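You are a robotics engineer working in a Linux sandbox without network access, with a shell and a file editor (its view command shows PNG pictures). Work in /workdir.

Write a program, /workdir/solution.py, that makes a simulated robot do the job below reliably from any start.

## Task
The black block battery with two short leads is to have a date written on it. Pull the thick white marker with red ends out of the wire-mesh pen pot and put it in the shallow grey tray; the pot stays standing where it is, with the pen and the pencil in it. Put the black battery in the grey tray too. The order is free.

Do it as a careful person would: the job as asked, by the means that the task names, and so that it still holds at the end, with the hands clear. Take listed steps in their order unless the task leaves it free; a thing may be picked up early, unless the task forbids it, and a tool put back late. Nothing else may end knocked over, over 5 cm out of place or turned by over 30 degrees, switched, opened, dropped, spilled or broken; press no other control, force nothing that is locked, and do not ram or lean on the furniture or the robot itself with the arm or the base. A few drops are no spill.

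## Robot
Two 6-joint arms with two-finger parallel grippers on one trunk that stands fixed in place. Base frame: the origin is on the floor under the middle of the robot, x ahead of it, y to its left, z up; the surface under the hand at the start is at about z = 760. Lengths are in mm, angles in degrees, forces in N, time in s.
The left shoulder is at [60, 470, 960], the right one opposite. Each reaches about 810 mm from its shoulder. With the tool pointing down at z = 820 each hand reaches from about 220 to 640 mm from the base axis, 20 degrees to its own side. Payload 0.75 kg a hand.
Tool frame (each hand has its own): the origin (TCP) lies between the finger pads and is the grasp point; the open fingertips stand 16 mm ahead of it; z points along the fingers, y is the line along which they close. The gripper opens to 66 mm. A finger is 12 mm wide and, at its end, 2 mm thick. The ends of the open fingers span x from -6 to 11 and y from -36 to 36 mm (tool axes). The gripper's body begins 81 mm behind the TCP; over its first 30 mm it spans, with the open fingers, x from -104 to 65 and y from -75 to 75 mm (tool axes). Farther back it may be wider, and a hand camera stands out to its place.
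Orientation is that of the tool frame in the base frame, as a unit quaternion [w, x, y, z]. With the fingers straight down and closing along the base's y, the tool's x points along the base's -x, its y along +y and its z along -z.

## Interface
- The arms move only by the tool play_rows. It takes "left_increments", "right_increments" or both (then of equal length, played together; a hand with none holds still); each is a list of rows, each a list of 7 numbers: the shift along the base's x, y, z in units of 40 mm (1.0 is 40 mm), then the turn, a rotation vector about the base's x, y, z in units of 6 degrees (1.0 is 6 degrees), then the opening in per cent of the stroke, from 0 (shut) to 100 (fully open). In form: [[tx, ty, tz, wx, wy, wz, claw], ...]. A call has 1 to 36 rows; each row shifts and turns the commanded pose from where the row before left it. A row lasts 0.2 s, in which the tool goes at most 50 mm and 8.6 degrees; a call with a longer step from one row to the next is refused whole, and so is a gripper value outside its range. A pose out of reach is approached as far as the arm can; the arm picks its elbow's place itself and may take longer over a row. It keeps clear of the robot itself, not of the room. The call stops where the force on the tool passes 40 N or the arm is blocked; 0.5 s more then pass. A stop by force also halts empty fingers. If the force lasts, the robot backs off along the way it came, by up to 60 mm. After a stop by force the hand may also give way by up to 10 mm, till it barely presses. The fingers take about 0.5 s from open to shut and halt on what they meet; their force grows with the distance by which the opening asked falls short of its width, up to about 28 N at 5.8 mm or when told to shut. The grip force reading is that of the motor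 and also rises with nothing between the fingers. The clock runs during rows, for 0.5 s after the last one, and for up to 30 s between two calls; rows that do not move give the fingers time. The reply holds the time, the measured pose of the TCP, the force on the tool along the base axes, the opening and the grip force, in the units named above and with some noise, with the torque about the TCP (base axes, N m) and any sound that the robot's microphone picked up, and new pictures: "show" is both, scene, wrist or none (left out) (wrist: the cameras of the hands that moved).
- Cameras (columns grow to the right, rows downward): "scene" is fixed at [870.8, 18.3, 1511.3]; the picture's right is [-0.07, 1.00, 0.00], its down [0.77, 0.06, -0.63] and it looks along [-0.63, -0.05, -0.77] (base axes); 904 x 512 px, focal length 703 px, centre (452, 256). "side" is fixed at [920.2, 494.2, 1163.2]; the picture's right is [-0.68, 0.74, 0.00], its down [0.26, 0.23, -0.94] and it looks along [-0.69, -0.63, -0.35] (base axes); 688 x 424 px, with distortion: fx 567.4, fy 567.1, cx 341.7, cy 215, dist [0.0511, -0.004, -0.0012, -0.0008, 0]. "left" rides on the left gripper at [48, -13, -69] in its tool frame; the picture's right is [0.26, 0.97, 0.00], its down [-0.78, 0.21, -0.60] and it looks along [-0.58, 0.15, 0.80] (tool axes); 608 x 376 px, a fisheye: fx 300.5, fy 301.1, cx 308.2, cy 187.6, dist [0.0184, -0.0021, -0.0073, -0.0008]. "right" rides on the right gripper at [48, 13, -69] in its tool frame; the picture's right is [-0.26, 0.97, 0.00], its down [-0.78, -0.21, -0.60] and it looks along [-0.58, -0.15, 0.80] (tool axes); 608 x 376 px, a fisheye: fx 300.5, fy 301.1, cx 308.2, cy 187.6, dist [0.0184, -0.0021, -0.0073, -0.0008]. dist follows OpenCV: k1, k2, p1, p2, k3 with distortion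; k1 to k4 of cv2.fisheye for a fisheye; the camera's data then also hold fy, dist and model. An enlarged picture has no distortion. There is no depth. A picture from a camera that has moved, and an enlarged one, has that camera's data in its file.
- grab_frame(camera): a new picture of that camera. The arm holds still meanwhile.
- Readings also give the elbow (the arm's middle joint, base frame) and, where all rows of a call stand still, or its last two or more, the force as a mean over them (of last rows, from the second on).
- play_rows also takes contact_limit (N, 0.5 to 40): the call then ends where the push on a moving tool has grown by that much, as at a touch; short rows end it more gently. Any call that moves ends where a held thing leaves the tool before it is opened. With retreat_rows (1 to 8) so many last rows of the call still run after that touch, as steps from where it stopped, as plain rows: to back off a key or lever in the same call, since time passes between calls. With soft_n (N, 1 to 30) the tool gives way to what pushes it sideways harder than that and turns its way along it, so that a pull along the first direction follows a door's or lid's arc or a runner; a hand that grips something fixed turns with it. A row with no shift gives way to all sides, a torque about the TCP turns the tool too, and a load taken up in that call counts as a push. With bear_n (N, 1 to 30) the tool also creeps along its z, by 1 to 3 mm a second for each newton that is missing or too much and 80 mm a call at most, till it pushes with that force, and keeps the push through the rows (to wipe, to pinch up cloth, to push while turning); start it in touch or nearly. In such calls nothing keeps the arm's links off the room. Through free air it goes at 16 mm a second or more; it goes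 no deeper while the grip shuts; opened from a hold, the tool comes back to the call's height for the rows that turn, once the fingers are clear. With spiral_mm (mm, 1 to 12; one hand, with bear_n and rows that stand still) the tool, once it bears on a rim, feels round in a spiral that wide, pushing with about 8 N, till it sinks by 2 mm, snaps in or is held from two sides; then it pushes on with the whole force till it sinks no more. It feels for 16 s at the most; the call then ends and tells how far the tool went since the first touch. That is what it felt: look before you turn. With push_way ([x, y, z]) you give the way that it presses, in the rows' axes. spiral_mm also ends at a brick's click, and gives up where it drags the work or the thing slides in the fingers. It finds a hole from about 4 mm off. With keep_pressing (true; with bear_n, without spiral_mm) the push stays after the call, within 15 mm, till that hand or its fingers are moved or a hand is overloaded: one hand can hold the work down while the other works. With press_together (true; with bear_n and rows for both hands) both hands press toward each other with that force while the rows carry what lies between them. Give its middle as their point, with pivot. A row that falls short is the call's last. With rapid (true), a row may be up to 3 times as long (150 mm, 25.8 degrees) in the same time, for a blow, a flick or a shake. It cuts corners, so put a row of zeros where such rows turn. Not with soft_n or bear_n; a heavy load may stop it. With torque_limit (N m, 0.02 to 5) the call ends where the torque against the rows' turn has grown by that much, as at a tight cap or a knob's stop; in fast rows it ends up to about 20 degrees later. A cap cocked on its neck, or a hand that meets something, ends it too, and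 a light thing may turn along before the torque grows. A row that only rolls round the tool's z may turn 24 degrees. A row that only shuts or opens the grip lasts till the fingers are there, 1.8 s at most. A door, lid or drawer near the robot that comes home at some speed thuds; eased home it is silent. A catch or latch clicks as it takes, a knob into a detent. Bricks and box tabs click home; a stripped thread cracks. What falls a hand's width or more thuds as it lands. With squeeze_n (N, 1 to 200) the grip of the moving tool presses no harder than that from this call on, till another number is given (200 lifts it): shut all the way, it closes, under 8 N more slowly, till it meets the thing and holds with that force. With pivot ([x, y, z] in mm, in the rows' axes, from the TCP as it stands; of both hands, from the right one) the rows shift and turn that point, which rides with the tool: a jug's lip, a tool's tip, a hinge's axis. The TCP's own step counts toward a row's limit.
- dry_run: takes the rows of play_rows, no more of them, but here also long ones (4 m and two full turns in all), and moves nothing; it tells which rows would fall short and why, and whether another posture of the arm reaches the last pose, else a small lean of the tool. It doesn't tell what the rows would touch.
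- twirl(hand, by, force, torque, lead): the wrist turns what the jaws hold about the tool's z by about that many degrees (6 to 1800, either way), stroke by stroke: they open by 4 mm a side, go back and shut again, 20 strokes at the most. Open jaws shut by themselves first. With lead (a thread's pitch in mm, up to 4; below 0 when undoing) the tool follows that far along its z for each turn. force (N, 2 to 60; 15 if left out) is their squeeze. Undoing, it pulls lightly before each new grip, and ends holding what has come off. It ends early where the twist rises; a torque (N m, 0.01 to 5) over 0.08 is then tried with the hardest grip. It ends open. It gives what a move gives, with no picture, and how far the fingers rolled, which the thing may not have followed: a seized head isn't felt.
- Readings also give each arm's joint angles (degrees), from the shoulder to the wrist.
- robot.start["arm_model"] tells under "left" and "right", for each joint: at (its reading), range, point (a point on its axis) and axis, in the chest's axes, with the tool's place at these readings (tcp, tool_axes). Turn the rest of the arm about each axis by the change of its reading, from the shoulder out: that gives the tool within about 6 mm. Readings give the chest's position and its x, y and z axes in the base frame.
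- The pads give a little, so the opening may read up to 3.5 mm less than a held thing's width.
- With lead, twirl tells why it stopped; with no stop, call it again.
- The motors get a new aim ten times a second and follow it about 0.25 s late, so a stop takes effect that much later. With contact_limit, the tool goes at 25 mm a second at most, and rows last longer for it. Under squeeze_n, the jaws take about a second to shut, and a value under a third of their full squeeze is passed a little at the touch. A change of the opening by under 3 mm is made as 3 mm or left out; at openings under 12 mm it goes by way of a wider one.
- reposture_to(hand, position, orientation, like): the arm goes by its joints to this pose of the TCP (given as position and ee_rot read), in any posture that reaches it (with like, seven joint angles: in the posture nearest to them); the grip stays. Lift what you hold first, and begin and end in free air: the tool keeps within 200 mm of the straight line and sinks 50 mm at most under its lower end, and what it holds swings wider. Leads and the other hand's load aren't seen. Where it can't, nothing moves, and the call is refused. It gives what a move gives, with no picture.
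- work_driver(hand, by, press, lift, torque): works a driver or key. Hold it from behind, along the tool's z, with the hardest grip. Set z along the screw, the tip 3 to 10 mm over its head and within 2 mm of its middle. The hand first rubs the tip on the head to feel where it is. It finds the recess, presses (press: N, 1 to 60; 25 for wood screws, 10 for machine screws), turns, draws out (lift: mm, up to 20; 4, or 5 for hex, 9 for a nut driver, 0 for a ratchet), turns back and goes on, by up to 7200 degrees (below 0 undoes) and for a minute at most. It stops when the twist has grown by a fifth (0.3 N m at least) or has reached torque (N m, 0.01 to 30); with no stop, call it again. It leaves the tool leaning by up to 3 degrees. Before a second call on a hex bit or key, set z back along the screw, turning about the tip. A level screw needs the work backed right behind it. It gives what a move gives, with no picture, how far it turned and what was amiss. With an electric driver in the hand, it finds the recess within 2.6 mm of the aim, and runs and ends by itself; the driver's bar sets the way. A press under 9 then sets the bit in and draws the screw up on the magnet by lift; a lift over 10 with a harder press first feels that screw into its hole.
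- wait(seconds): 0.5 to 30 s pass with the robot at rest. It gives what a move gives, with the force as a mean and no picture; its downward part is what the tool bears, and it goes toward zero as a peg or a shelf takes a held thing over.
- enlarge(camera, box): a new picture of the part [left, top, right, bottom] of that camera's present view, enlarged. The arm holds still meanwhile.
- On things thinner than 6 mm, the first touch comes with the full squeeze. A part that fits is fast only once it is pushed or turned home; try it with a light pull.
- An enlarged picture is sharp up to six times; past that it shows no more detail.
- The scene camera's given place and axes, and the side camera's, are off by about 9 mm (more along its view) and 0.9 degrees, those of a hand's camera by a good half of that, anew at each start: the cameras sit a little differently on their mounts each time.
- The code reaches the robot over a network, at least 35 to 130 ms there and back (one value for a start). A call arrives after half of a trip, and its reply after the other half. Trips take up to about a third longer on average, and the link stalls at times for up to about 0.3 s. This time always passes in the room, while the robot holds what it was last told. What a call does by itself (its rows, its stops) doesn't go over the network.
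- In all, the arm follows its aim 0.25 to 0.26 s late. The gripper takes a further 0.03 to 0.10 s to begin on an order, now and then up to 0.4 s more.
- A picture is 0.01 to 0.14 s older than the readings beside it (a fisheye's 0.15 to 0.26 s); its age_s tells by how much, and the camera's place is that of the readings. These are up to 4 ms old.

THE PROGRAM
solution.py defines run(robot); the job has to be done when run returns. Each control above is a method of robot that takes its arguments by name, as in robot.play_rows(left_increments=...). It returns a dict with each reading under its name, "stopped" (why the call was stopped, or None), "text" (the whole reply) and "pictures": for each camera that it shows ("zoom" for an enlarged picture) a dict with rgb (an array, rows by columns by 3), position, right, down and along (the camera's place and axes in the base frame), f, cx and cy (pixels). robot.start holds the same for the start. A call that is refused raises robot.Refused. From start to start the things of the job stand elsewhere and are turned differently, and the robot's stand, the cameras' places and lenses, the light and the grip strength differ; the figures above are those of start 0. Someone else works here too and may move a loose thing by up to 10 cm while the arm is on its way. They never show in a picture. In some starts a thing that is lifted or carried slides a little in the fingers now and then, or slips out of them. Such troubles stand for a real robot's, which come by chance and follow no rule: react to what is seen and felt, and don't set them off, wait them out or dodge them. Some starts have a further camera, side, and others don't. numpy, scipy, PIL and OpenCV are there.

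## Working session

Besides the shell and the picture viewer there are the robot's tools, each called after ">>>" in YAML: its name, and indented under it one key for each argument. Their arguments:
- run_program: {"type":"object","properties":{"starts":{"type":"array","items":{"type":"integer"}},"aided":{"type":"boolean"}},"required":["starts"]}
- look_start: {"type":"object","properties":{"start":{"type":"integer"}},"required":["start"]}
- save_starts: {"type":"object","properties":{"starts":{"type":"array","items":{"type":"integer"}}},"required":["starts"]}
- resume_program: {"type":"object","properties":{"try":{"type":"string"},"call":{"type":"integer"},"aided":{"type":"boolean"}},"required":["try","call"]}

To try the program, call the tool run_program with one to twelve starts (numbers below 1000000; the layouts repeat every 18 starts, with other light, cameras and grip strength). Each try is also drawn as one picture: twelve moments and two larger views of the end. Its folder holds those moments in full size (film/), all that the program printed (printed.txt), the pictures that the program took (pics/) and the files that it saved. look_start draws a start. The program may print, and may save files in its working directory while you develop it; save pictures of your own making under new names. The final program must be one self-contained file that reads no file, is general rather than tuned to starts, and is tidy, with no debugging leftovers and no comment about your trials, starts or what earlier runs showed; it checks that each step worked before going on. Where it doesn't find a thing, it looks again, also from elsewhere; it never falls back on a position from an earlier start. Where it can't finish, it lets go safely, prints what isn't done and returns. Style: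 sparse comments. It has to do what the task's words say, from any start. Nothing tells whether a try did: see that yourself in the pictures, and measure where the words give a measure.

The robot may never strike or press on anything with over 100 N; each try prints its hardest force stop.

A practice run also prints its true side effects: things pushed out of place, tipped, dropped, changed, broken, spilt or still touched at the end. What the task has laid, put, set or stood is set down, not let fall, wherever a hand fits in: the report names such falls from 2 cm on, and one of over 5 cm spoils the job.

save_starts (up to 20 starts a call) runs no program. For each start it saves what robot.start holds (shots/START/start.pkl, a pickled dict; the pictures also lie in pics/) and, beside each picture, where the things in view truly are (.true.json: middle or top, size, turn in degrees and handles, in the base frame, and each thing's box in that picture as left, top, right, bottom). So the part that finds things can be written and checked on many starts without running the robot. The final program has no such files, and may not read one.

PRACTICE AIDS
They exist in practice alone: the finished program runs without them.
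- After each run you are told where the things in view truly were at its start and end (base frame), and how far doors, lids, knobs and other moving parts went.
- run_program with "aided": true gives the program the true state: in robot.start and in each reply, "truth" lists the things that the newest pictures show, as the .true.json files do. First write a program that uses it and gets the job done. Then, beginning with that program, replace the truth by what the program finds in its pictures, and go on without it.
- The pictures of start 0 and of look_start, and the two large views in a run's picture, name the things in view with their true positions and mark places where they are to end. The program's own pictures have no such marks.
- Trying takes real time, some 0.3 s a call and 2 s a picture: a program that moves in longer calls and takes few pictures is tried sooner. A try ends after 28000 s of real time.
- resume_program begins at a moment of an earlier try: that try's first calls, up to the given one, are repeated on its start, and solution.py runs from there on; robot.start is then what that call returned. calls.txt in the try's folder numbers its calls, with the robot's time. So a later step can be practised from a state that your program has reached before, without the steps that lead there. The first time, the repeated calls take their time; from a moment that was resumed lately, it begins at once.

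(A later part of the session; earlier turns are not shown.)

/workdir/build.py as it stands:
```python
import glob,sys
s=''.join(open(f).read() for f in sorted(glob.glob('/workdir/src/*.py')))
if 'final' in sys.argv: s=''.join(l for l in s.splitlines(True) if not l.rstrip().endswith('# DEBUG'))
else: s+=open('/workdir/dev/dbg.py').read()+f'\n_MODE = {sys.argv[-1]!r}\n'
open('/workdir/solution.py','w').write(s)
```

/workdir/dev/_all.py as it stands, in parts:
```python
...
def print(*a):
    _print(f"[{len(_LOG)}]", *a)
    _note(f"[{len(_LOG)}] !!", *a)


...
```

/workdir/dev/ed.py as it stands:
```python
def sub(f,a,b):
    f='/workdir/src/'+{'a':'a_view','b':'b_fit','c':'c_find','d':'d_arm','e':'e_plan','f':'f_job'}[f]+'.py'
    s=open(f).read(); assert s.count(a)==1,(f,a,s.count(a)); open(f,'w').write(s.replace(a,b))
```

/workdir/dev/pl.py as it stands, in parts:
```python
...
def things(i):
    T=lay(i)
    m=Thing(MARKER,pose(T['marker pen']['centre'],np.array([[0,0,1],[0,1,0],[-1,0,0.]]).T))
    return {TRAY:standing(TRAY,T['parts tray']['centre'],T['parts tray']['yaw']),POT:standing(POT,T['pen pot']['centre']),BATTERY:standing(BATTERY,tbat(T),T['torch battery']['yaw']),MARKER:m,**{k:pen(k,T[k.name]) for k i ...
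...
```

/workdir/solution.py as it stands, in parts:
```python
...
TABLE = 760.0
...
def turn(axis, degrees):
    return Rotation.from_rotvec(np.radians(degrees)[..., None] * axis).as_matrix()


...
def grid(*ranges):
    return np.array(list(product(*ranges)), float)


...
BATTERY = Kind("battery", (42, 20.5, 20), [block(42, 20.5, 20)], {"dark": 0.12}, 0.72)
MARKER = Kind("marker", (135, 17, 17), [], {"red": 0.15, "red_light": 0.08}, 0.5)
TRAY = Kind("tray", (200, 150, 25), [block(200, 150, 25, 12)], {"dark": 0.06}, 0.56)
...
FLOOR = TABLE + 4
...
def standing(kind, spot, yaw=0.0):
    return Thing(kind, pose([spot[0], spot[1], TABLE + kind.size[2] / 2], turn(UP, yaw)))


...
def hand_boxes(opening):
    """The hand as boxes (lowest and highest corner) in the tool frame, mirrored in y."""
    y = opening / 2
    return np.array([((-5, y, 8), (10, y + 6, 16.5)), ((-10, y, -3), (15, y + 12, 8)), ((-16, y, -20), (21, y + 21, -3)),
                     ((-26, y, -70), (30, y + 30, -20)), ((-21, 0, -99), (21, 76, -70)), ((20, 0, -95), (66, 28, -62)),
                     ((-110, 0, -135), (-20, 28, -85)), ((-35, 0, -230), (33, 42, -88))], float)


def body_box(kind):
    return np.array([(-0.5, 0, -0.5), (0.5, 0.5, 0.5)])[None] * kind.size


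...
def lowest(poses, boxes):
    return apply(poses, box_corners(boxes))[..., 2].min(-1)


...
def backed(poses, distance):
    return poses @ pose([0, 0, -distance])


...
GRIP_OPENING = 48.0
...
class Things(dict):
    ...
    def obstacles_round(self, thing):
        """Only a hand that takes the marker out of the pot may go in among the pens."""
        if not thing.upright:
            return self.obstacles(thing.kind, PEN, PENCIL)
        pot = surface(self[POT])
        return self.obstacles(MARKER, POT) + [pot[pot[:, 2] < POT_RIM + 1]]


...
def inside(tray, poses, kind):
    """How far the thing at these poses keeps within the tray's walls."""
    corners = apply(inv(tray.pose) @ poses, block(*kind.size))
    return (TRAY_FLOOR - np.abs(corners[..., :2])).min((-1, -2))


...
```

```bash
cd /workdir && cat > dev/e_.py <<'EOF'
from ed import sub
sub('d','''                wanted = np.minimum(35, np.minimum(gaps[:, :1] + length / 2 * shares, gaps[:, -1:] + length / 2 * (1 - shares)))
''','''                wanted = np.minimum(gaps[:, :1] + length / 2 * shares, gaps[:, -1:] + length / 2 * (1 - shares))
                wanted = np.minimum(wanted, 35)
''')
sub('e','''        return np.array([thing.centre for thing in self.values() if not thing.upright] or grid([420], (-200, 0, 200), [TABLE]))
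''','''        known = [thing.centre for thing in self.values() if not thing.upright]
        return np.array(known or grid([420], (-200, 0, 200), [TABLE]))
''')
sub('e','''    gaps = np.min([arm.gaps(backed(poses, back), things.obstacles_round(thing), GRIP_OPENING) for back in (0, 40, 80, 120)], 0)
''','''    around = things.obstacles_round(thing)
    gaps = np.min([arm.gaps(backed(poses, back), around, GRIP_OPENING) for back in (0, 40, 80, 120)], 0)
''')
sub('e','''    bottom = np.minimum(lowest(turns @ held.pose, body_box(kind)) + 4 * (kind is MARKER), lowest(turns, hand_boxes(kind.size[1])))
    turns[:, 2, 3] = (FLOOR if to_tray else TABLE) - bottom
''','''    underside = lowest(turns @ held.pose, body_box(kind)) + 4 * (kind is MARKER)
    turns[:, 2, 3] = (FLOOR if to_tray else TABLE) - np.minimum(underside, lowest(turns, hand_boxes(kind.size[1])))
''')
sub('f','''        """Find where the held thing is over the tray. The hand is never turned quite as it reads, so the tray's turn is kept."""
''','''        """Find where the held thing is over the tray. The hand is not turned as it reads, so the tray keeps its turn."""
''')
EOF
cd dev && python e_.py && cd .. && python build.py final && awk 'length>125' solution.py | wc -l; python -c "import solution" && cp solution.py final_035.py && cp -r src src_035; python - <<'EOF'
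import random
random.seed(35)
lay=list(range(18));random.shuffle(lay)
l2=list(range(18));random.shuffle(l2)
print([18*random.randrange(3000,55000)+k for k in lay+l2])
EOF
```

```text
0
[247642, 720687, 140833, 618416, 480121, 151986, 400765, 243693, 734112, 144842, 849318, 207375, 697916, 916493, 573635, 638212, 434980, 519893, 784030, 512793, 96045, 366180, 969536, 755587, 961910, 592156, 647833, 708438, 946583, 107078, 189131, 845179, 451199, 700833, 613476, 169450]
```

>>> run_program:
  starts: [247642,720687,140833,618416,480121,151986,400765,243693,734112,144842,849318,207375]

```text
start 247642: the program ran to its end; ended at 242 s after 116 calls; force stops 0; side effects: none; picture: runs/035_start247642/film.png
truly, at the start (base frame, mm): marker pen middle [522.0, 16.0, 831.0], turned 17.0 degrees; parts tray top [406.0, 203.0, 764.0], turned -132.0 degrees; torch battery middle [411.0, -168.0, 770.0], turned -174.0 degrees; parts tray middle [406.0, 203.0, 772.0], turned -132.0 degrees; pencil middle [548.0, -16.0, 849.0], turned 151.0 degrees; pen middle [519.0, -28.0, 835.0], turned 92.0 degrees; pen pot middle [520.0, 0.0, 809.0], turned -90.0 degrees; torch tail cap middle [670.0, 320.0, 844.0], turned -90.0 degrees; pocket torch switch middle [655.0, 320.0, 802.0], slid to -0.0 (shut 0.0, open 6.0); treble knob middle [649.0, 152.0, 771.0], turned to 50.0 degrees (shut -135.0, open 135.0); bass knob middle [654.0, 133.0, 771.0], turned to -0.0 degrees (shut -135.0, open 135.0); red probe lead middle [657.0, -698.0, 766.0]; volume knob middle [658.0, 114.0, 771.0], turned to 70.0 degrees (shut 0.0, open 270.0); pocket torch middle [670.0, 320.0, 798.0], turned -90.0 degrees; block battery middle [605.0, -479.0, 768.0], turned 82.0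 degrees; amplifier middle [707.0, 145.0, 770.0], turned 102.0 degrees
truly, at the end (base frame, mm): marker pen middle [384.0, 224.0, 774.0], turned -146.0 degrees; parts tray top [405.0, 203.0, 764.0], turned -132.0 degrees; torch battery middle [381.0, 169.0, 774.0], turned 121.0 degrees; sponge middle [470.0, 700.0, 776.0]
truly, parts that move: pocket torch switch slides from 0 (shut) to 6 (open) mm: -0 at the start, -0 to -0 on the way, -0 at the end; treble knob turns from -135 (shut) to 135 (open) degrees: 50 at the start, 50 to 50 on the way, 50 at the end; bass knob turns from -135 (shut) to 135 (open) degrees: -0 at the start, -0 to -0 on the way, -0 at the end; volume knob turns from 0 (shut) to 270 (open) degrees: 70 at the start, 70 to 70 on the way, 70 at the end; red clip jaw turns from 0 (shut) to 14 (open) degrees: -0 at the start, -0 to -0 on the way, -0 at the end; cell tester sliding contact slides from 0 (shut) to 12 (open) mm: 0 at the start, 0 to 0 on the way, 0 at the end
Trying again: the battery has slipped out of the fingers
Both lie in the tray.

start 720687: the program ran to its end; ended at 225 s after 110 calls; force stops 0; side effects: none; picture: runs/035_start720687/film.png
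truly, at the start (base frame, mm): marker pen middle [472.0, -34.0, 831.0], turned 17.0 degrees; parts tray top [383.0, 161.0, 764.0], turned -23.0 degrees; torch battery middle [482.0, -218.0, 770.0], turned 14.0 degrees; parts tray middle [383.0, 161.0, 772.0], turned -23.0 degrees; pen middle [469.0, -78.0, 835.0], turned 92.0 degrees; pencil middle [498.0, -66.0, 849.0], turned 151.0 degrees; pen pot middle [470.0, -50.0, 809.0], turned -90.0 degrees; torch tail cap middle [620.0, 270.0, 844.0], turned -90.0 degrees; treble knob middle [599.0, 102.0, 771.0], turned to 50.0 degrees (shut -135.0, open 135.0); pocket torch switch middle [605.0, 270.0, 802.0], slid to -0.0 (shut 0.0, open 6.0); bass knob middle [604.0, 83.0, 771.0], turned to -0.0 degrees (shut -135.0, open 135.0); volume knob middle [608.0, 64.0, 771.0], turned to 70.0 degrees (shut 0.0, open 270.0); pocket torch middle [620.0, 270.0, 798.0], turned -90.0 degrees; amplifier middle [657.0, 95.0, 770.0], turned 102.0 degrees; phone middle [651.0, -14.0, 764.0], turned -78.0 degrees; amplifier power plug middle [713.0, 131.0, 770.0], turned 102.0 degrees
truly, at the end (base frame, mm): marker pen middle [391.0, 190.0, 774.0], turned -14.0 degrees; parts tray top [383.0, 164.0, 764.0], turned -23.0 degrees; torch battery middle [411.0, 133.0, 774.0], turned -104.0 degrees; sponge middle [420.0, 650.0, 776.0]; rechargeable cell middle [605.0, 542.0, 771.0], turned -91.0 degrees; rechargeable cell middle [605.0, 610.0, 771.0], turned -95.0 degrees; cell tester sliding contact middle [640.0, 445.0, 790.0], slid to 0.0 (shut 0.0, open 12.0); cell tray middle [635.0, 575.0, 767.0], turned -90.0 degrees; rechargeable cell middle [661.0, 542.0, 771.0], turned -83.0 degrees; torch tail cap middle [620.0, 270.0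, 844.0], turned -90.0 degrees
truly, parts that move: treble knob turns from -135 (shut) to 135 (open) degrees: 50 at the start, 50 to 50 on the way, 50 at the end; pocket torch switch slides from 0 (shut) to 6 (open) mm: -0 at the start, -0 to -0 on the way, -0 at the end; bass knob turns from -135 (shut) to 135 (open) degrees: -0 at the start, -0 to -0 on the way, -0 at the end; volume knob turns from 0 (shut) to 270 (open) degrees: 70 at the start, 70 to 70 on the way, 70 at the end; cell tester sliding contact slides from 0 (shut) to 12 (open) mm: 0 at the start, 0 to 0 on the way, 0 at the end; red clip jaw turns from 0 (shut) to 14 (open) degrees: -0 at the start, -0 to -0 on the way, -0 at the end
Trying again: the battery is not before the fingers
Both lie in the tray.

start 140833: the program ran to its end; ended at 239 s after 113 calls; force stops 0; side effects: none; picture: runs/035_start140833/film.png
truly, at the start (base frame, mm): marker pen middle [522.0, 17.0, 831.0], turned 17.0 degrees; parts tray top [451.0, 217.0, 764.0], turned -99.0 degrees; torch battery middle [449.0, -176.0, 770.0], turned 107.0 degrees; parts tray middle [451.0, 217.0, 772.0], turned -99.0 degrees; pen middle [519.0, -28.0, 835.0], turned 92.0 degrees; pencil middle [548.0, -16.0, 849.0], turned 151.0 degrees; pen pot middle [520.0, 0.0, 809.0], turned -90.0 degrees; torch tail cap middle [670.0, 320.0, 844.0], turned -90.0 degrees; pocket torch switch middle [655.0, 320.0, 802.0], slid to -0.0 (shut 0.0, open 6.0); treble knob middle [649.0, 152.0, 771.0], turned to 50.0 degrees (shut -135.0, open 135.0); bass knob middle [654.0, 133.0, 771.0], turned to -0.0 degrees (shut -135.0, open 135.0); pocket torch middle [670.0, 320.0, 798.0], turned -90.0 degrees; volume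 knob middle [658.0, 114.0, 771.0], turned to 70.0 degrees (shut 0.0, open 270.0); amplifier middle [707.0, 145.0, 770.0], turned 103.0 degrees
truly, at the end (base frame, mm): marker pen middle [427.0, 218.0, 774.0], turned -104.0 degrees; parts tray top [453.0, 217.0, 764.0], turned -99.0 degrees; torch battery middle [458.0, 177.0, 774.0], turned 160.0 degrees; block battery middle [605.0, -479.0, 768.0], turned 82.0 degrees; stylus middle [620.0, -300.0, 764.0], turned 75.0 degrees; glass fuse middle [606.0, -560.0, 763.0], turned -75.0 degrees; parts tray middle [453.0, 217.0, 772.0], turned -99.0 degrees; rechargeable cell middle [655.0, 592.0, 771.0], turned -91.0 degrees
truly, parts that move: pocket torch switch slides from 0 (shut) to 6 (open) mm: -0 at the start, -0 to -0 on the way, -0 at the end; treble knob turns from -135 (shut) to 135 (open) degrees: 50 at the start, 50 to 50 on the way, 50 at the end; bass knob turns from -135 (shut) to 135 (open) degrees: -0 at the start, -0 to -0 on the way, -0 at the end; volume knob turns from 0 (shut) to 270 (open) degrees: 70 at the start, 70 to 70 on the way, 70 at the end; red clip jaw turns from 0 (shut) to 14 (open) degrees: -0 at the start, -0 to -0 on the way, -0 at the end; cell tester sliding contact slides from 0 (shut) to 12 (open) mm: 0 at the start, 0 to 0 on the way, 0 at the end
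Trying again: the battery is not before the fingers
Both lie in the tray.

start 618416: the program ran to its end; ended at 150 s after 73 calls; force stops 0; side effects: none; picture: runs/035_start618416/film.png
truly, at the start (base frame, mm): marker pen middle [472.0, -84.0, 831.0], turned 17.0 degrees; parts tray top [393.0, 167.0, 764.0], turned 136.0 degrees; torch battery middle [383.0, -154.0, 770.0], turned -136.0 degrees; pen middle [469.0, -128.0, 835.0], turned 92.0 degrees; pencil middle [498.0, -116.0, 849.0], turned 151.0 degrees; pen pot middle [470.0, -100.0, 809.0], turned -90.0 degrees; parts tray middle [393.0, 167.0, 772.0], turned 136.0 degrees; torch reflector middle [661.0, -257.0, 777.0], turned -58.0 degrees; stylus middle [570.0, -401.0, 764.0], turned 75.0 degrees; volume knob middle [608.0, 14.0, 771.0], turned to 70.0 degrees (shut 0.0, open 270.0); red clip jaw middle [680.0, -179.0, 767.0], turned to -0.0 degrees (shut 0.0, open 14.0); phone middle [651.0, -64.0, 764.0], turned -78.0 degrees; black lamp wire middle [689.0, -237.0, 782.0]; red clip middle [679.0, -179.0, 764.0], turned 164.0 degrees; bass knob middle [604.0, 33.0, 771.0], turned to -0.0 degrees (shut -135.0, open 135.0); yellow lamp wire middle [695.0, -247.0, 779.0]
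truly, at the end (base frame, mm): marker pen middle [398.0, 180.0, 774.0], turned -42.0 degrees; parts tray top [385.0, 169.0, 764.0], turned 135.0 degrees; torch battery middle [413.0, 114.0, 774.0], turned -118.0 degrees; sponge middle [420.0, 600.0, 776.0]; stylus middle [570.0, -401.0, 764.0], turned 75.0 degrees; block battery middle [555.0, -579.0, 768.0], turned 82.0 degrees; rechargeable cell middle [605.0, 560.0, 771.0], turned -95.0 degrees; rechargeable cell middle [605.0, 492.0, 771.0], turned -91.0 degrees; pen middle [469.0, -128.0, 835.0], turned 92.0 degrees; cell tray middle [635.0, 525.0, 767.0], turned -90.0 degrees; red probe middle [612.0, -616.0, 765.0], turned 90.0 degrees; circuit board middle [655.0, -495.0, 767.0], turned -84.0 degrees; pencil middle [497.0, -115.0, 849.0], turned 151.0 degrees; cell tester sliding contact middle [640.0, 395.0, 790.0], slid to 0.0 (shut 0.0, open 12.0); rechargeable cell middle [661.0, 560.0, 771.0], turned -87.0 degrees; rechargeable cell middle [661.0, 492.0, 771.0], turned -83.0 degrees
truly, parts that move: volume knob turns from 0 (shut) to 270 (open) degrees: 70 at the start, 70 to 70 on the way, 70 at the end; red clip jaw turns from 0 (shut) to 14 (open) degrees: -0 at the start, -0 to -0 on the way, -0 at the end; bass knob turns from -135 (shut) to 135 (open) degrees: -0 at the start, -0 to -0 on the way, -0 at the end; treble knob turns from -135 (shut) to 135 (open) degrees: 50 at the start, 50 to 50 on the way, 50 at the end; pocket torch switch slides from 0 (shut) to 6 (open) mm: -0 at the start, -0 to -0 on the way, -0 at the end; cell tester sliding contact slides from 0 (shut) to 12 (open) mm: 0 at the start, 0 to 0 on the way, 0 at the end
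Both lie in the tray.

start 480121: the program ran to its end; ended at 223 s after 108 calls; force stops 0; side effects: none; picture: runs/035_start480121/film.png
truly, at the start (base frame, mm): marker pen middle [472.0, 67.0, 831.0], turned 17.0 degrees; parts tray top [434.0, 201.0, 764.0], turned 176.0 degrees; torch battery middle [481.0, -175.0, 770.0], turned 175.0 degrees; pen middle [469.0, 22.0, 835.0], turned 92.0 degrees; pencil middle [498.0, 34.0, 849.0], turned 151.0 degrees; parts tray middle [434.0, 201.0, 772.0], turned 176.0 degrees; pen pot middle [470.0, 50.0, 809.0], turned -90.0 degrees; treble knob middle [599.0, 202.0, 771.0], turned to 50.0 degrees (shut -135.0, open 135.0); bass knob middle [604.0, 183.0, 771.0], turned to -0.0 degrees (shut -135.0, open 135.0); volume knob middle [608.0, 164.0, 771.0], turned to 70.0 degrees (shut 0.0, open 270.0); torch tail cap middle [620.0, 370.0, 844.0], turned -90.0 degrees; stylus middle [570.0, -250.0, 764.0], turned 75.0 degrees; pocket torch switch middle [605.0, 370.0, 802.0], slid to -0.0 (shut 0.0, open 6.0); torch reflector middle [661.0, -107.0, 777.0], turned -58.0 degrees; amplifier middle [657.0, 195.0, 770.0], turned 103.0 degrees; pocket torch middle [620.0, 370.0, 798.0], turned -90.0 degrees
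truly, at the end (base frame, mm): marker pen middle [433.0, 179.0, 774.0], turned -9.0 degrees; parts tray top [432.0, 199.0, 764.0], turned 176.0 degrees; torch battery middle [465.0, 219.0, 774.0], turned -69.0 degrees; sponge middle [420.0, 750.0, 776.0]; block battery middle [555.0, -429.0, 768.0], turned 82.0 degrees; glass fuse middle [556.0, -510.0, 763.0], turned -75.0 degrees; torch tail cap middle [620.0, 370.0, 844.0], turned -90.0 degrees; pocket torch switch middle [605.0, 370.0, 802.0], slid to -0.0 (shut 0.0, open 6.0); cell tester sliding contact middle [640.0, 545.0, 790.0], slid to 0.0 (shut 0.0, open 12.0); rechargeable cell middle [605.0, 642.0, 771.0], turned -91.0 degrees; stylus middle [570.0, -250.0, 764.0], turned 75.0 degrees; red probe middle [612.0, -466.0, 765.0], turned 90.0 degrees; pocket torch middle [620.0, 370.0, 798.0], turned -90.0 degrees; rechargeable cell middle [605.0, 710.0, 771.0], turned -95.0 degrees; cell tester middle [660.0, 505.0, 776.0], turned -90.0 degrees; parts tray middle [432.0, 199.0, 772.0], turned 176.0 degrees
truly, parts that move: treble knob turns from -135 (shut) to 135 (open) degrees: 50 at the start, 50 to 50 on the way, 50 at the end; bass knob turns from -135 (shut) to 135 (open) degrees: -0 at the start, -0 to -0 on the way, -0 at the end; volume knob turns from 0 (shut) to 270 (open) degrees: 70 at the start, 70 to 70 on the way, 70 at the end; pocket torch switch slides from 0 (shut) to 6 (open) mm: -0 at the start, -0 to -0 on the way, -0 at the end; red clip jaw turns from 0 (shut) to 14 (open) degrees: -0 at the start, -0 to -0 on the way, -0 at the end; small black clip jaw turns from 0 (shut) to 14 (open) degrees: -0 at the start, -0 to -0 on the way, -0 at the end; cell tester sliding contact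 slides from 0 (shut) to 12 (open) mm: 0 at the start, 0 to 0 on the way, 0 at the end
Trying again: the battery is not before the fingers
Both lie in the tray.

start 151986: the program ran to its end; ended at 232 s after 114 calls; force stops 0; side effects: none; picture: runs/035_start151986/film.png
truly, at the start (base frame, mm): marker pen middle [472.0, 16.0, 831.0], turned 17.0 degrees; parts tray top [411.0, 194.0, 764.0], turned -92.0 degrees; torch battery middle [477.0, -130.0, 770.0], turned -4.0 degrees; torch tail cap middle [620.0, 320.0, 844.0], turned -90.0 degrees; pen middle [469.0, -28.0, 835.0], turned 92.0 degrees; parts tray middle [411.0, 194.0, 772.0], turned -92.0 degrees; pocket torch switch middle [605.0, 320.0, 802.0], slid to -0.0 (shut 0.0, open 6.0); pencil middle [498.0, -16.0, 849.0], turned 151.0 degrees; pen pot middle [470.0, 0.0, 809.0], turned -90.0 degrees; pocket torch middle [620.0, 320.0, 798.0], turned -90.0 degrees; treble knob middle [599.0, 152.0, 771.0], turned to 50.0 degrees (shut -135.0, open 135.0); bass knob middle [604.0, 133.0, 771.0], turned to -0.0 degrees (shut -135.0, open 135.0); volume knob middle [608.0, 114.0, 771.0], turned to 70.0 degrees (shut 0.0, open 270.0); amplifier middle [657.0, 145.0, 770.0], turned 102.0 degrees; amplifier power plug middle [713.0, 181.0, 770.0], turned 102.0 degrees; cell tester middle [660.0, 455.0, 776.0], turned -90.0 degrees
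truly, at the end (base frame, mm): marker pen middle [380.0, 197.0, 774.0], turned -100.0 degrees; parts tray top [408.0, 196.0, 764.0], turned -92.0 degrees; torch battery middle [427.0, 175.0, 774.0], turned -22.0 degrees; sponge middle [420.0, 700.0, 776.0]; block battery middle [555.0, -479.0, 768.0], turned 82.0 degrees; rechargeable cell middle [605.0, 592.0, 771.0], turned -91.0 degrees; stylus middle [570.0, -301.0, 764.0], turned 75.0 degrees; cell tester sliding contact middle [640.0, 495.0, 790.0], slid to 0.0 (shut 0.0, open 12.0); rechargeable cell middle [605.0, 660.0, 771.0], turned -95.0 degrees; torch tail cap middle [620.0, 320.0, 844.0], turned -90.0 degrees; pocket torch switch middle [605.0, 320.0, 802.0], slid to -0.0 (shut 0.0, open 6.0); cell tray middle [635.0, 625.0, 767.0], turned -90.0 degrees; red probe middle [612.0, -516.0, 765.0], turned 90.0 degrees; parts tray middle [408.0, 196.0, 772.0], turned -92.0 degrees; rechargeable cell middle [661.0, 592.0, 771.0], turned -83.0 degrees
truly, parts that move: pocket torch switch slides from 0 (shut) to 6 (open) mm: -0 at the start, -0 to -0 on the way, -0 at the end; treble knob turns from -135 (shut) to 135 (open) degrees: 50 at the start, 50 to 50 on the way, 50 at the end; bass knob turns from -135 (shut) to 135 (open) degrees: -0 at the start, -0 to -0 on the way, -0 at the end; volume knob turns from 0 (shut) to 270 (open) degrees: 70 at the start, 70 to 70 on the way, 70 at the end; cell tester sliding contact slides from 0 (shut) to 12 (open) mm: 0 at the start, 0 to 0 on the way, 0 at the end; red clip jaw turns from 0 (shut) to 14 (open) degrees: -0 at the start, -0 to -0 on the way, -0 at the end
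Trying again: the marker did not come to rest where it should
Both lie in the tray.

start 400765: the program ran to its end; ended at 148 s after 67 calls; force stops 0; side effects: none; picture: runs/035_start400765/film.png
truly, at the start (base frame, mm): marker pen middle [422.0, -33.0, 831.0], turned 17.0 degrees; parts tray top [326.0, 136.0, 764.0], turned 123.0 degrees; torch battery middle [472.0, -151.0, 770.0], turned -115.0 degrees; pen middle [419.0, -78.0, 835.0], turned 92.0 degrees; pencil middle [448.0, -66.0, 849.0], turned 151.0 degrees; parts tray middle [326.0, 136.0, 772.0], turned 123.0 degrees; pen pot middle [420.0, -50.0, 809.0], turned -90.0 degrees; torch tail cap middle [570.0, 270.0, 844.0], turned -90.0 degrees; treble knob middle [549.0, 102.0, 771.0], turned to 50.0 degrees (shut -135.0, open 135.0); pocket torch switch middle [555.0, 270.0, 802.0], slid to -0.0 (shut 0.0, open 6.0); bass knob middle [554.0, 83.0, 771.0], turned to -0.0 degrees (shut -135.0, open 135.0); stylus middle [520.0, -350.0, 764.0], turned 75.0 degrees; volume knob middle [558.0, 64.0, 771.0], turned to 70.0 degrees (shut 0.0, open 270.0); torch reflector middle [611.0, -207.0, 777.0], turned -58.0 degrees; pocket torch middle [570.0, 270.0, 798.0], turned -90.0 degrees; black lamp wire middle [639.0, -187.0, 782.0]
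truly, at the end (base frame, mm): marker pen middle [346.0, 149.0, 774.0], turned -48.0 degrees; parts tray top [327.0, 141.0, 764.0], turned 122.0 degrees; torch battery middle [333.0, 99.0, 774.0], turned -146.0 degrees; sponge middle [370.0, 650.0, 776.0]; block battery middle [505.0, -529.0, 768.0], turned 82.0 degrees; stylus middle [520.0, -350.0, 764.0], turned 75.0 degrees; red probe middle [562.0, -566.0, 765.0], turned 90.0 degrees; cell tester sliding contact middle [590.0, 445.0, 790.0], slid to 0.0 (shut 0.0, open 12.0); circuit board middle [605.0, -445.0, 767.0], turned -84.0 degrees; cell tray middle [585.0, 575.0, 767.0], turned -90.0 degrees; black probe middle [612.0, -566.0, 766.0], turned 90.0 degrees; torch tail cap middle [570.0, 270.0, 844.0], turned -90.0 degrees; cell tester middle [610.0, 405.0, 776.0], turned -90.0 degrees; pocket torch switch middle [555.0, 270.0, 802.0], slid to -0.0 (shut 0.0, open 6.0); pen middle [418.0, -77.0, 835.0], turned 102.0 degrees
truly, parts that move: treble knob turns from -135 (shut) to 135 (open) degrees: 50 at the start, 50 to 50 on the way, 50 at the end; pocket torch switch slides from 0 (shut) to 6 (open) mm: -0 at the start, -0 to -0 on the way, -0 at the end; bass knob turns from -135 (shut) to 135 (open) degrees: -0 at the start, -0 to -0 on the way, -0 at the end; volume knob turns from 0 (shut) to 270 (open) degrees: 70 at the start, 70 to 70 on the way, 70 at the end; red clip jaw turns from 0 (shut) to 14 (open) degrees: -0 at the start, -0 to -0 on the way, -0 at the end; cell tester sliding contact slides from 0 (shut) to 12 (open) mm: 0 at the start, 0 to 0 on the way, 0 at the end; torch slide switch slides from 0 (shut) to 4 (open) mm: 0 at the start, 0 to 0 on the way, 0 at the end
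Both lie in the tray.

start 243693: the program ran to its end; ended at 140 s after 72 calls; force stops 0; side effects: none; picture: runs/035_start243693/film.png
truly, at the start (base frame, mm): marker pen middle [499.0, 664.0, 831.0], turned 62.0 degrees; parts tray top [272.0, 757.0, 764.0], turned 97.0 degrees; torch battery middle [661.0, 472.0, 770.0], turned 98.0 degrees; pen middle [528.0, 630.0, 835.0], turned 137.0 degrees; pencil middle [540.0, 659.0, 849.0], turned -164.0 degrees; pen pot middle [509.0, 651.0, 809.0], turned -45.0 degrees
truly, at the end (base frame, mm): marker pen middle [244.0, 753.0, 774.0], turned -93.0 degrees; parts tray top [272.0, 757.0, 764.0], turned 97.0 degrees; torch battery middle [284.0, 730.0, 774.0], turned 97.0 degrees; pen middle [528.0, 630.0, 835.0], turned 137.0 degrees; pencil middle [540.0, 659.0, 849.0], turned -164.0 degrees; pen pot middle [509.0, 651.0, 809.0], turned -45.0 degrees
truly, parts that move: red clip jaw turns from 0 (shut) to 14 (open) degrees: -0 at the start, -0 to -0 on the way, -0 at the end; small black clip jaw turns from 0 (shut) to 14 (open) degrees: -0 at the start, -0 to -0 on the way, -0 at the end; treble knob turns from -135 (shut) to 135 (open) degrees: 50 at the start, 50 to 50 on the way, 50 at the end; bass knob turns from -135 (shut) to 135 (open) degrees: -0 at the start, -0 to -0 on the way, -0 at the end; volume knob turns from 0 (shut) to 270 (open) degrees: 70 at the start, 70 to 70 on the way, 70 at the end; cell tester sliding contact slides from 0 (shut) to 12 (open) mm: 0 at the start, 0 to 0 on the way, 0 at the end
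Both lie in the tray.

start 734112: the program ran to its end; ended at 206 s after 101 calls; force stops 0; side effects: none; picture: runs/035_start734112/film.png
truly, at the start (base frame, mm): marker pen middle [472.0, -34.0, 831.0], turned 17.0 degrees; parts tray top [439.0, 168.0, 764.0], turned 7.0 degrees; torch battery middle [502.0, -193.0, 770.0], turned -14.0 degrees; pen middle [469.0, -78.0, 835.0], turned 92.0 degrees; pencil middle [498.0, -66.0, 849.0], turned 151.0 degrees; parts tray middle [439.0, 168.0, 772.0], turned 7.0 degrees; pen pot middle [470.0, -50.0, 809.0], turned -90.0 degrees; torch tail cap middle [620.0, 270.0, 844.0], turned -90.0 degrees; treble knob middle [599.0, 102.0, 771.0], turned to 50.0 degrees (shut -135.0, open 135.0); pocket torch switch middle [605.0, 270.0, 802.0], slid to -0.0 (shut 0.0, open 6.0); bass knob middle [604.0, 83.0, 771.0], turned to -0.0 degrees (shut -135.0, open 135.0); volume knob middle [608.0, 64.0, 771.0], turned to 70.0 degrees (shut 0.0, open 270.0); pocket torch middle [620.0, 270.0, 798.0], turned -90.0 degrees; amplifier middle [657.0, 95.0, 770.0], turned 102.0 degrees; stylus middle [570.0, -351.0, 764.0], turned 75.0 degrees; torch reflector middle [661.0, -207.0, 777.0], turned -58.0 degrees
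truly, at the end (base frame, mm): marker pen middle [432.0, 212.0, 774.0], turned 177.0 degrees; parts tray top [438.0, 165.0, 764.0], turned 7.0 degrees; torch battery middle [404.0, 164.0, 774.0], turned 90.0 degrees; sponge middle [420.0, 650.0, 776.0]; stylus middle [570.0, -351.0, 764.0], turned 75.0 degrees; rechargeable cell middle [605.0, 542.0, 771.0], turned -91.0 degrees; block battery middle [555.0, -529.0, 768.0], turned 82.0 degrees; rechargeable cell middle [605.0, 610.0, 771.0], turned -95.0 degrees; pen middle [469.0, -78.0, 835.0], turned 92.0 degrees; cell tester sliding contact middle [640.0, 445.0, 790.0], slid to 0.0 (shut 0.0, open 12.0); pencil middle [498.0, -66.0, 849.0], turned 151.0 degrees; cell tray middle [635.0, 575.0, 767.0], turned -90.0 degrees; rechargeable cell middle [661.0, 542.0, 771.0], turned -83.0 degrees
truly, parts that move: treble knob turns from -135 (shut) to 135 (open) degrees: 50 at the start, 50 to 50 on the way, 50 at the end; pocket torch switch slides from 0 (shut) to 6 (open) mm: -0 at the start, -0 to -0 on the way, -0 at the end; bass knob turns from -135 (shut) to 135 (open) degrees: -0 at the start, -0 to -0 on the way, -0 at the end; volume knob turns from 0 (shut) to 270 (open) degrees: 70 at the start, 70 to 70 on the way, 70 at the end; cell tester sliding contact slides from 0 (shut) to 12 (open) mm: 0 at the start, 0 to 0 on the way, 0 at the end; red clip jaw turns from 0 (shut) to 14 (open) degrees: -0 at the start, -0 to -0 on the way, -0 at the end; torch slide switch slides from 0 (shut) to 4 (open) mm: 0 at the start, 0 to 0 on the way, 0 at the end
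Both lie in the tray.

start 144842: the program ran to its end; ended at 151 s after 67 calls; force stops 0; side effects: none; picture: runs/035_start144842/film.png
truly, at the start (base frame, mm): marker pen middle [422.0, -83.0, 831.0], turned 17.0 degrees; parts tray top [410.0, 135.0, 764.0], turned -50.0 degrees; torch battery middle [390.0, -196.0, 770.0], turned -157.0 degrees; pen middle [419.0, -128.0, 835.0], turned 92.0 degrees; pencil middle [448.0, -116.0, 849.0], turned 151.0 degrees; parts tray middle [410.0, 135.0, 772.0], turned -50.0 degrees; pen pot middle [420.0, -100.0, 809.0], turned -90.0 degrees; torch tail cap middle [570.0, 220.0, 844.0], turned -90.0 degrees; pocket torch switch middle [555.0, 220.0, 802.0], slid to -0.0 (shut 0.0, open 6.0); treble knob middle [549.0, 52.0, 771.0], turned to 50.0 degrees (shut -135.0, open 135.0); pocket torch middle [570.0, 220.0, 798.0], turned -90.0 degrees; bass knob middle [554.0, 33.0, 771.0], turned to -0.0 degrees (shut -135.0, open 135.0); volume knob middle [558.0, 14.0, 771.0], turned to 70.0 degrees (shut 0.0, open 270.0); amplifier middle [607.0, 45.0, 770.0], turned 103.0 degrees; amplifier power plug middle [663.0, 81.0, 770.0], turned 103.0 degrees; phone middle [601.0, -63.0, 764.0], turned -78.0 degrees
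truly, at the end (base frame, mm): marker pen middle [428.0, 167.0, 774.0], turned -40.0 degrees; parts tray top [404.0, 139.0, 764.0], turned -50.0 degrees; torch battery middle [421.0, 86.0, 774.0], turned -149.0 degrees; sponge middle [370.0, 600.0, 776.0]; rechargeable cell middle [555.0, 560.0, 771.0], turned -95.0 degrees; rechargeable cell middle [555.0, 492.0, 771.0], turned -91.0 degrees; cell tray middle [585.0, 525.0, 767.0], turned -90.0 degrees; cell tester sliding contact middle [590.0, 395.0, 790.0], slid to 0.0 (shut 0.0, open 12.0); rechargeable cell middle [611.0, 560.0, 771.0], turned -87.0 degrees; rechargeable cell middle [611.0, 492.0, 771.0], turned -83.0 degrees; glass fuse middle [506.0, -660.0, 763.0], turned -75.0 degrees; block battery middle [505.0, -579.0, 768.0], turned 82.0 degrees; cell tester middle [610.0, 355.0, 776.0], turned -90.0 degrees
truly, parts that move: pocket torch switch slides from 0 (shut) to 6 (open) mm: -0 at the start, -0 to -0 on the way, -0 at the end; treble knob turns from -135 (shut) to 135 (open) degrees: 50 at the start, 50 to 50 on the way, 50 at the end; bass knob turns from -135 (shut) to 135 (open) degrees: -0 at the start, -0 to -0 on the way, -0 at the end; volume knob turns from 0 (shut) to 270 (open) degrees: 70 at the start, 70 to 70 on the way, 70 at the end; cell tester sliding contact slides from 0 (shut) to 12 (open) mm: 0 at the start, 0 to 0 on the way, 0 at the end; red clip jaw turns from 0 (shut) to 14 (open) degrees: -0 at the start, -0 to -0 on the way, -0 at the end; phone power button slides from 0 (shut) to 0 (open) mm: -0 at the start, -0 to -0 on the way, -0 at the end
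Both lie in the tray.

start 849318: the program ran to its end; ended at 234 s after 119 calls; force stops 0; side effects: none; picture: runs/035_start849318/film.png
truly, at the start (base frame, mm): marker pen middle [472.0, 16.0, 831.0], turned 17.0 degrees; parts tray top [387.0, 215.0, 764.0], turned -58.0 degrees; torch battery middle [435.0, -149.0, 770.0], turned -129.0 degrees; pen middle [469.0, -28.0, 835.0], turned 92.0 degrees; pencil middle [498.0, -16.0, 849.0], turned 151.0 degrees; pen pot middle [470.0, 0.0, 809.0], turned -90.0 degrees; parts tray middle [387.0, 215.0, 772.0], turned -58.0 degrees; stylus middle [570.0, -301.0, 764.0], turned 75.0 degrees; torch reflector middle [661.0, -157.0, 777.0], turned -58.0 degrees; black lamp wire middle [689.0, -137.0, 782.0]; red clip jaw middle [680.0, -79.0, 767.0], turned to -0.0 degrees (shut 0.0, open 14.0); red clip middle [679.0, -79.0, 764.0], turned 164.0 degrees; yellow lamp wire middle [695.0, -147.0, 779.0]; red lamp wire middle [698.0, -150.0, 781.0]; phone middle [651.0, 36.0, 764.0], turned -78.0 degrees; switch cap middle [688.0, -166.0, 761.0], turned -132.0 degrees
truly, at the end (base frame, mm): marker pen middle [411.0, 231.0, 774.0], turned -50.0 degrees; parts tray top [384.0, 215.0, 764.0], turned -58.0 degrees; torch battery middle [378.0, 176.0, 774.0], turned -156.0 degrees; block battery middle [555.0, -479.0, 768.0], turned 82.0 degrees; rechargeable cell middle [605.0, 592.0, 771.0], turned -91.0 degrees; stylus middle [570.0, -301.0, 764.0], turned 75.0 degrees; cell tester sliding contact middle [640.0, 495.0, 790.0], slid to 0.0 (shut 0.0, open 12.0); rechargeable cell middle [605.0, 660.0, 771.0], turned -95.0 degrees; glass fuse middle [556.0, -560.0, 763.0], turned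 -75.0 degrees; torch tail cap middle [620.0, 320.0, 844.0], turned -90.0 degrees; parts tray middle [384.0, 215.0, 772.0], turned -58.0 degrees; pocket torch switch middle [605.0, 320.0, 802.0], slid to -0.0 (shut 0.0, open 6.0); cell tray middle [635.0, 625.0, 767.0], turned -90.0 degrees; red probe middle [612.0, -516.0, 765.0], turned 90.0 degrees; rechargeable cell middle [661.0, 592.0, 771.0], turned -83.0 degrees; cell tester middle [660.0, 455.0, 776.0], turned -90.0 degrees
truly, parts that move: red clip jaw turns from 0 (shut) to 14 (open) degrees: -0 at the start, -0 to -0 on the way, -0 at the end; pocket torch switch slides from 0 (shut) to 6 (open) mm: -0 at the start, -0 to -0 on the way, -0 at the end; volume knob turns from 0 (shut) to 270 (open) degrees: 70 at the start, 70 to 70 on the way, 70 at the end; bass knob turns from -135 (shut) to 135 (open) degrees: -0 at the start, -0 to -0 on the way, -0 at the end; treble knob turns from -135 (shut) to 135 (open) degrees: 50 at the start, 50 to 50 on the way, 50 at the end; cell tester sliding contact slides from 0 (shut) to 12 (open) mm: 0 at the start, 0 to 0 on the way, 0 at the end
Trying again: the battery has slipped out of the fingers
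Both lie in the tray.

start 207375: the program ran to its end; ended at 306 s after 144 calls; force stops 0; side effects: none; picture: runs/035_start207375/film.png
truly, at the start (base frame, mm): marker pen middle [422.0, -83.0, 831.0], turned 17.0 degrees; parts tray top [390.0, 178.0, 764.0], turned -49.0 degrees; torch battery middle [329.0, -169.0, 770.0], turned 105.0 degrees; pen middle [419.0, -128.0, 835.0], turned 92.0 degrees; pencil middle [448.0, -116.0, 849.0], turned 151.0 degrees; pen pot middle [420.0, -100.0, 809.0], turned -90.0 degrees; parts tray middle [390.0, 178.0, 772.0], turned -49.0 degrees; torch tail cap middle [570.0, 220.0, 844.0], turned -90.0 degrees; pocket torch switch middle [555.0, 220.0, 802.0], slid to -0.0 (shut 0.0, open 6.0); pocket torch middle [570.0, 220.0, 798.0], turned -90.0 degrees; treble knob middle [549.0, 52.0, 771.0], turned to 50.0 degrees (shut -135.0, open 135.0); bass knob middle [554.0, 33.0, 771.0], turned to -0.0 degrees (shut -135.0, open 135.0); volume knob middle [558.0, 14.0, 771.0], turned to 70.0 degrees (shut 0.0, open 270.0); phone middle [601.0, -64.0, 764.0], turned -78.0 degrees; amplifier middle [607.0, 45.0, 770.0], turned 102.0 degrees; cell tester sliding contact middle [590.0, 395.0, 790.0], slid to 0.0 (shut 0.0, open 12.0)
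truly, at the end (base frame, mm): marker pen middle [417.0, 202.0, 774.0], turned 112.0 degrees; parts tray top [395.0, 182.0, 764.0], turned -48.0 degrees; torch battery middle [359.0, 211.0, 774.0], turned 45.0 degrees; sponge middle [370.0, 600.0, 776.0]; stylus middle [520.0, -401.0, 764.0], turned 75.0 degrees; block battery middle [505.0, -579.0, 768.0], turned 82.0 degrees; rechargeable cell middle [555.0, 560.0, 771.0], turned -95.0 degrees; rechargeable cell middle [555.0, 492.0, 771.0], turned -91.0 degrees; cell tray middle [585.0, 525.0, 767.0], turned -90.0 degrees; circuit board middle [605.0, -495.0, 767.0], turned -84.0 degrees; red probe middle [562.0, -616.0, 765.0], turned 90.0 degrees; cell tester sliding contact middle [590.0, 395.0, 790.0], slid to 0.0 (shut 0.0, open 12.0); pen middle [419.0, -128.0, 835.0], turned 92.0 degrees; rechargeable cell middle [611.0, 560.0, 771.0], turned -87.0 degrees; rechargeable cell middle [611.0, 492.0, 771.0], turned -83.0 degrees; pencil middle [448.0, -116.0, 849.0], turned 151.0 degrees
truly, parts that move: pocket torch switch slides from 0 (shut) to 6 (open) mm: -0 at the start, -0 to -0 on the way, -0 at the end; treble knob turns from -135 (shut) to 135 (open) degrees: 50 at the start, 50 to 50 on the way, 50 at the end; bass knob turns from -135 (shut) to 135 (open) degrees: -0 at the start, -0 to -0 on the way, -0 at the end; volume knob turns from 0 (shut) to 270 (open) degrees: 70 at the start, 70 to 70 on the way, 70 at the end; cell tester sliding contact slides from 0 (shut) to 12 (open) mm: 0 at the start, 0 to 0 on the way, 0 at the end; red clip jaw turns from 0 (shut) to 14 (open) degrees: -0 at the start, -0 to -0 on the way, -0 at the end; torch slide switch slides from 0 (shut) to 4 (open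) mm: 0 at the start, 0 to 0 on the way, 0 at the end; phone power button slides from 0 (shut) to 0 (open) mm: -0 at the start, -0 to -0 on the way, -0 at the end
Both lie in the tray.
```

```bash
cd /workdir && cat dev/e19.py | head -30; ls runs/035_start247642 runs/035_start247642/film; OMP_NUM_THREADS=1 python dev/e19.py 035 2>&1 | tail -15 | cut -c1-200
```

```text
from rl import *
import glob,re
out=[]
for b in sys.argv[1:]:
  for p in sorted(glob.glob(f'/workdir/runs/{b}_start*')):
    d=p.split('/')[-1]
    try: L=runlog(d)
    except Exception: continue
    k=len(L)-1
    try:
        t=true_at(L,k,'parts tray');T=standing(TRAY,t['centre'],t['yaw']);row=[d[:3]+'_'+d[9:],int(d[9:])%18]
        for kd,n in ((BATTERY,'torch battery'),(MARKER,'marker pen')):
            x=true_at(L,k,n);X=standing(kd,x['centre'],x['yaw']);row+=[round(float(inside(T,X.pose,kd))),(inv(T.pose)@X.pose)[:2,3].round().astype(int).tolist(),round(x['centre'][2])]
        out.append(row)
    except Exception as e: print(d,e)
for c in (2,5):
    print('margins',sorted(r[c] for r in out))
    for r in sorted(out,key=lambda r:r[c])[:5]: print(r)
print('z',sorted({r[4] for r in out}),sorted({r[7] for r in out}))
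runs/035_start247642:
calls.txt
film
film.png
pics
printed.txt
solution.py

runs/035_start247642/film:
00_0s.png
01_14s.png
02_32s.png
03_52s.png
04_71s.png
05_91s.png
06_115s.png
07_135s.png
08_161s.png
09_184s.png
10_218s.png
11_242s.png
margins []
margins []
z [] []
```

```bash
cd /workdir && cat > dev/fin.py <<'EOF'
# end views of a batch, cropped from the film's last moment
import sys,glob
from PIL import Image,ImageDraw
ds=sorted(glob.glob(f'/workdir/runs/{sys.argv[1]}_start*'))
print(Image.open(ds[0]+'/film.png').size,Image.open(sorted(glob.glob(ds[0]+'/film/*'))[-1]).size)
W,H=500,300
o=Image.new('RGB',(W*4,H*((len(ds)+3)//4)))
for k,d in enumerate(ds):
    im=Image.open(sorted(glob.glob(d+'/film/*'))[-1]).convert('RGB').resize((W,H),Image.LANCZOS)
    ImageDraw.Draw(im).text((4,4),d.split('start')[1],fill=(255,255,0));o.paste(im,(W*(k%4),H*(k//4)))
o.save('/workdir/v/sh.png')
EOF
python dev/fin.py 035; python - <<'EOF'
import numpy as np
from solution import *
R=[(247642,(384,224,-146),(405,203,-132),(381,169,121)),(720687,(391,190,-14),(383,164,-23),(411,133,-104)),(140833,(427,218,-104),(453,217,-99),(458,177,160)),(618416,(398,180,-42),(385,169,135),(413,114,-118)),(480121,(433,179,-9),(432,199,176),(465,219,-69)),(151986,(380,197,-100),(408,196,-92),(427,175,-22)),(400765,(346,149,-48),(327,141,122),(333,99,-146)),(243693,(244,753,-93),(272,757,97),(284,730,97)),(734112,(432,212,177),(438,165,7),(404,164,90)),(144842,(428,167,-40),(404,139,-50),(421,86,-149)),(849318,(411,231,-50),(384,215,-58),(378,176,-156)),(207375,(417,202,112),(395,182,-48),(359,211,45))]
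for n,m,t,b in R:
    T=standing(TRAY,t[:2],float(t[2]));print(n,'marker',round(inside(T,standing(MARKER,m[:2],float(m[2])).pose,MARKER)),'battery',round(inside(T,standing(BATTERY,b[:2],float(b[2])).pose,BATTERY)))
EOF
```

```text
(1280, 1000) (640, 400)
247642 marker 18 battery 40
720687 marker 26 battery 32
140833 marker 26 battery 38
618416 marker 28 battery 22
480121 marker 27 battery 26
151986 marker 26 battery 29
400765 marker 26 battery 33
243693 marker 24 battery 48
734112 marker 5 battery 47
144842 marker 16 battery 29
849318 marker 23 battery 24
207375 marker 11 battery 40
```

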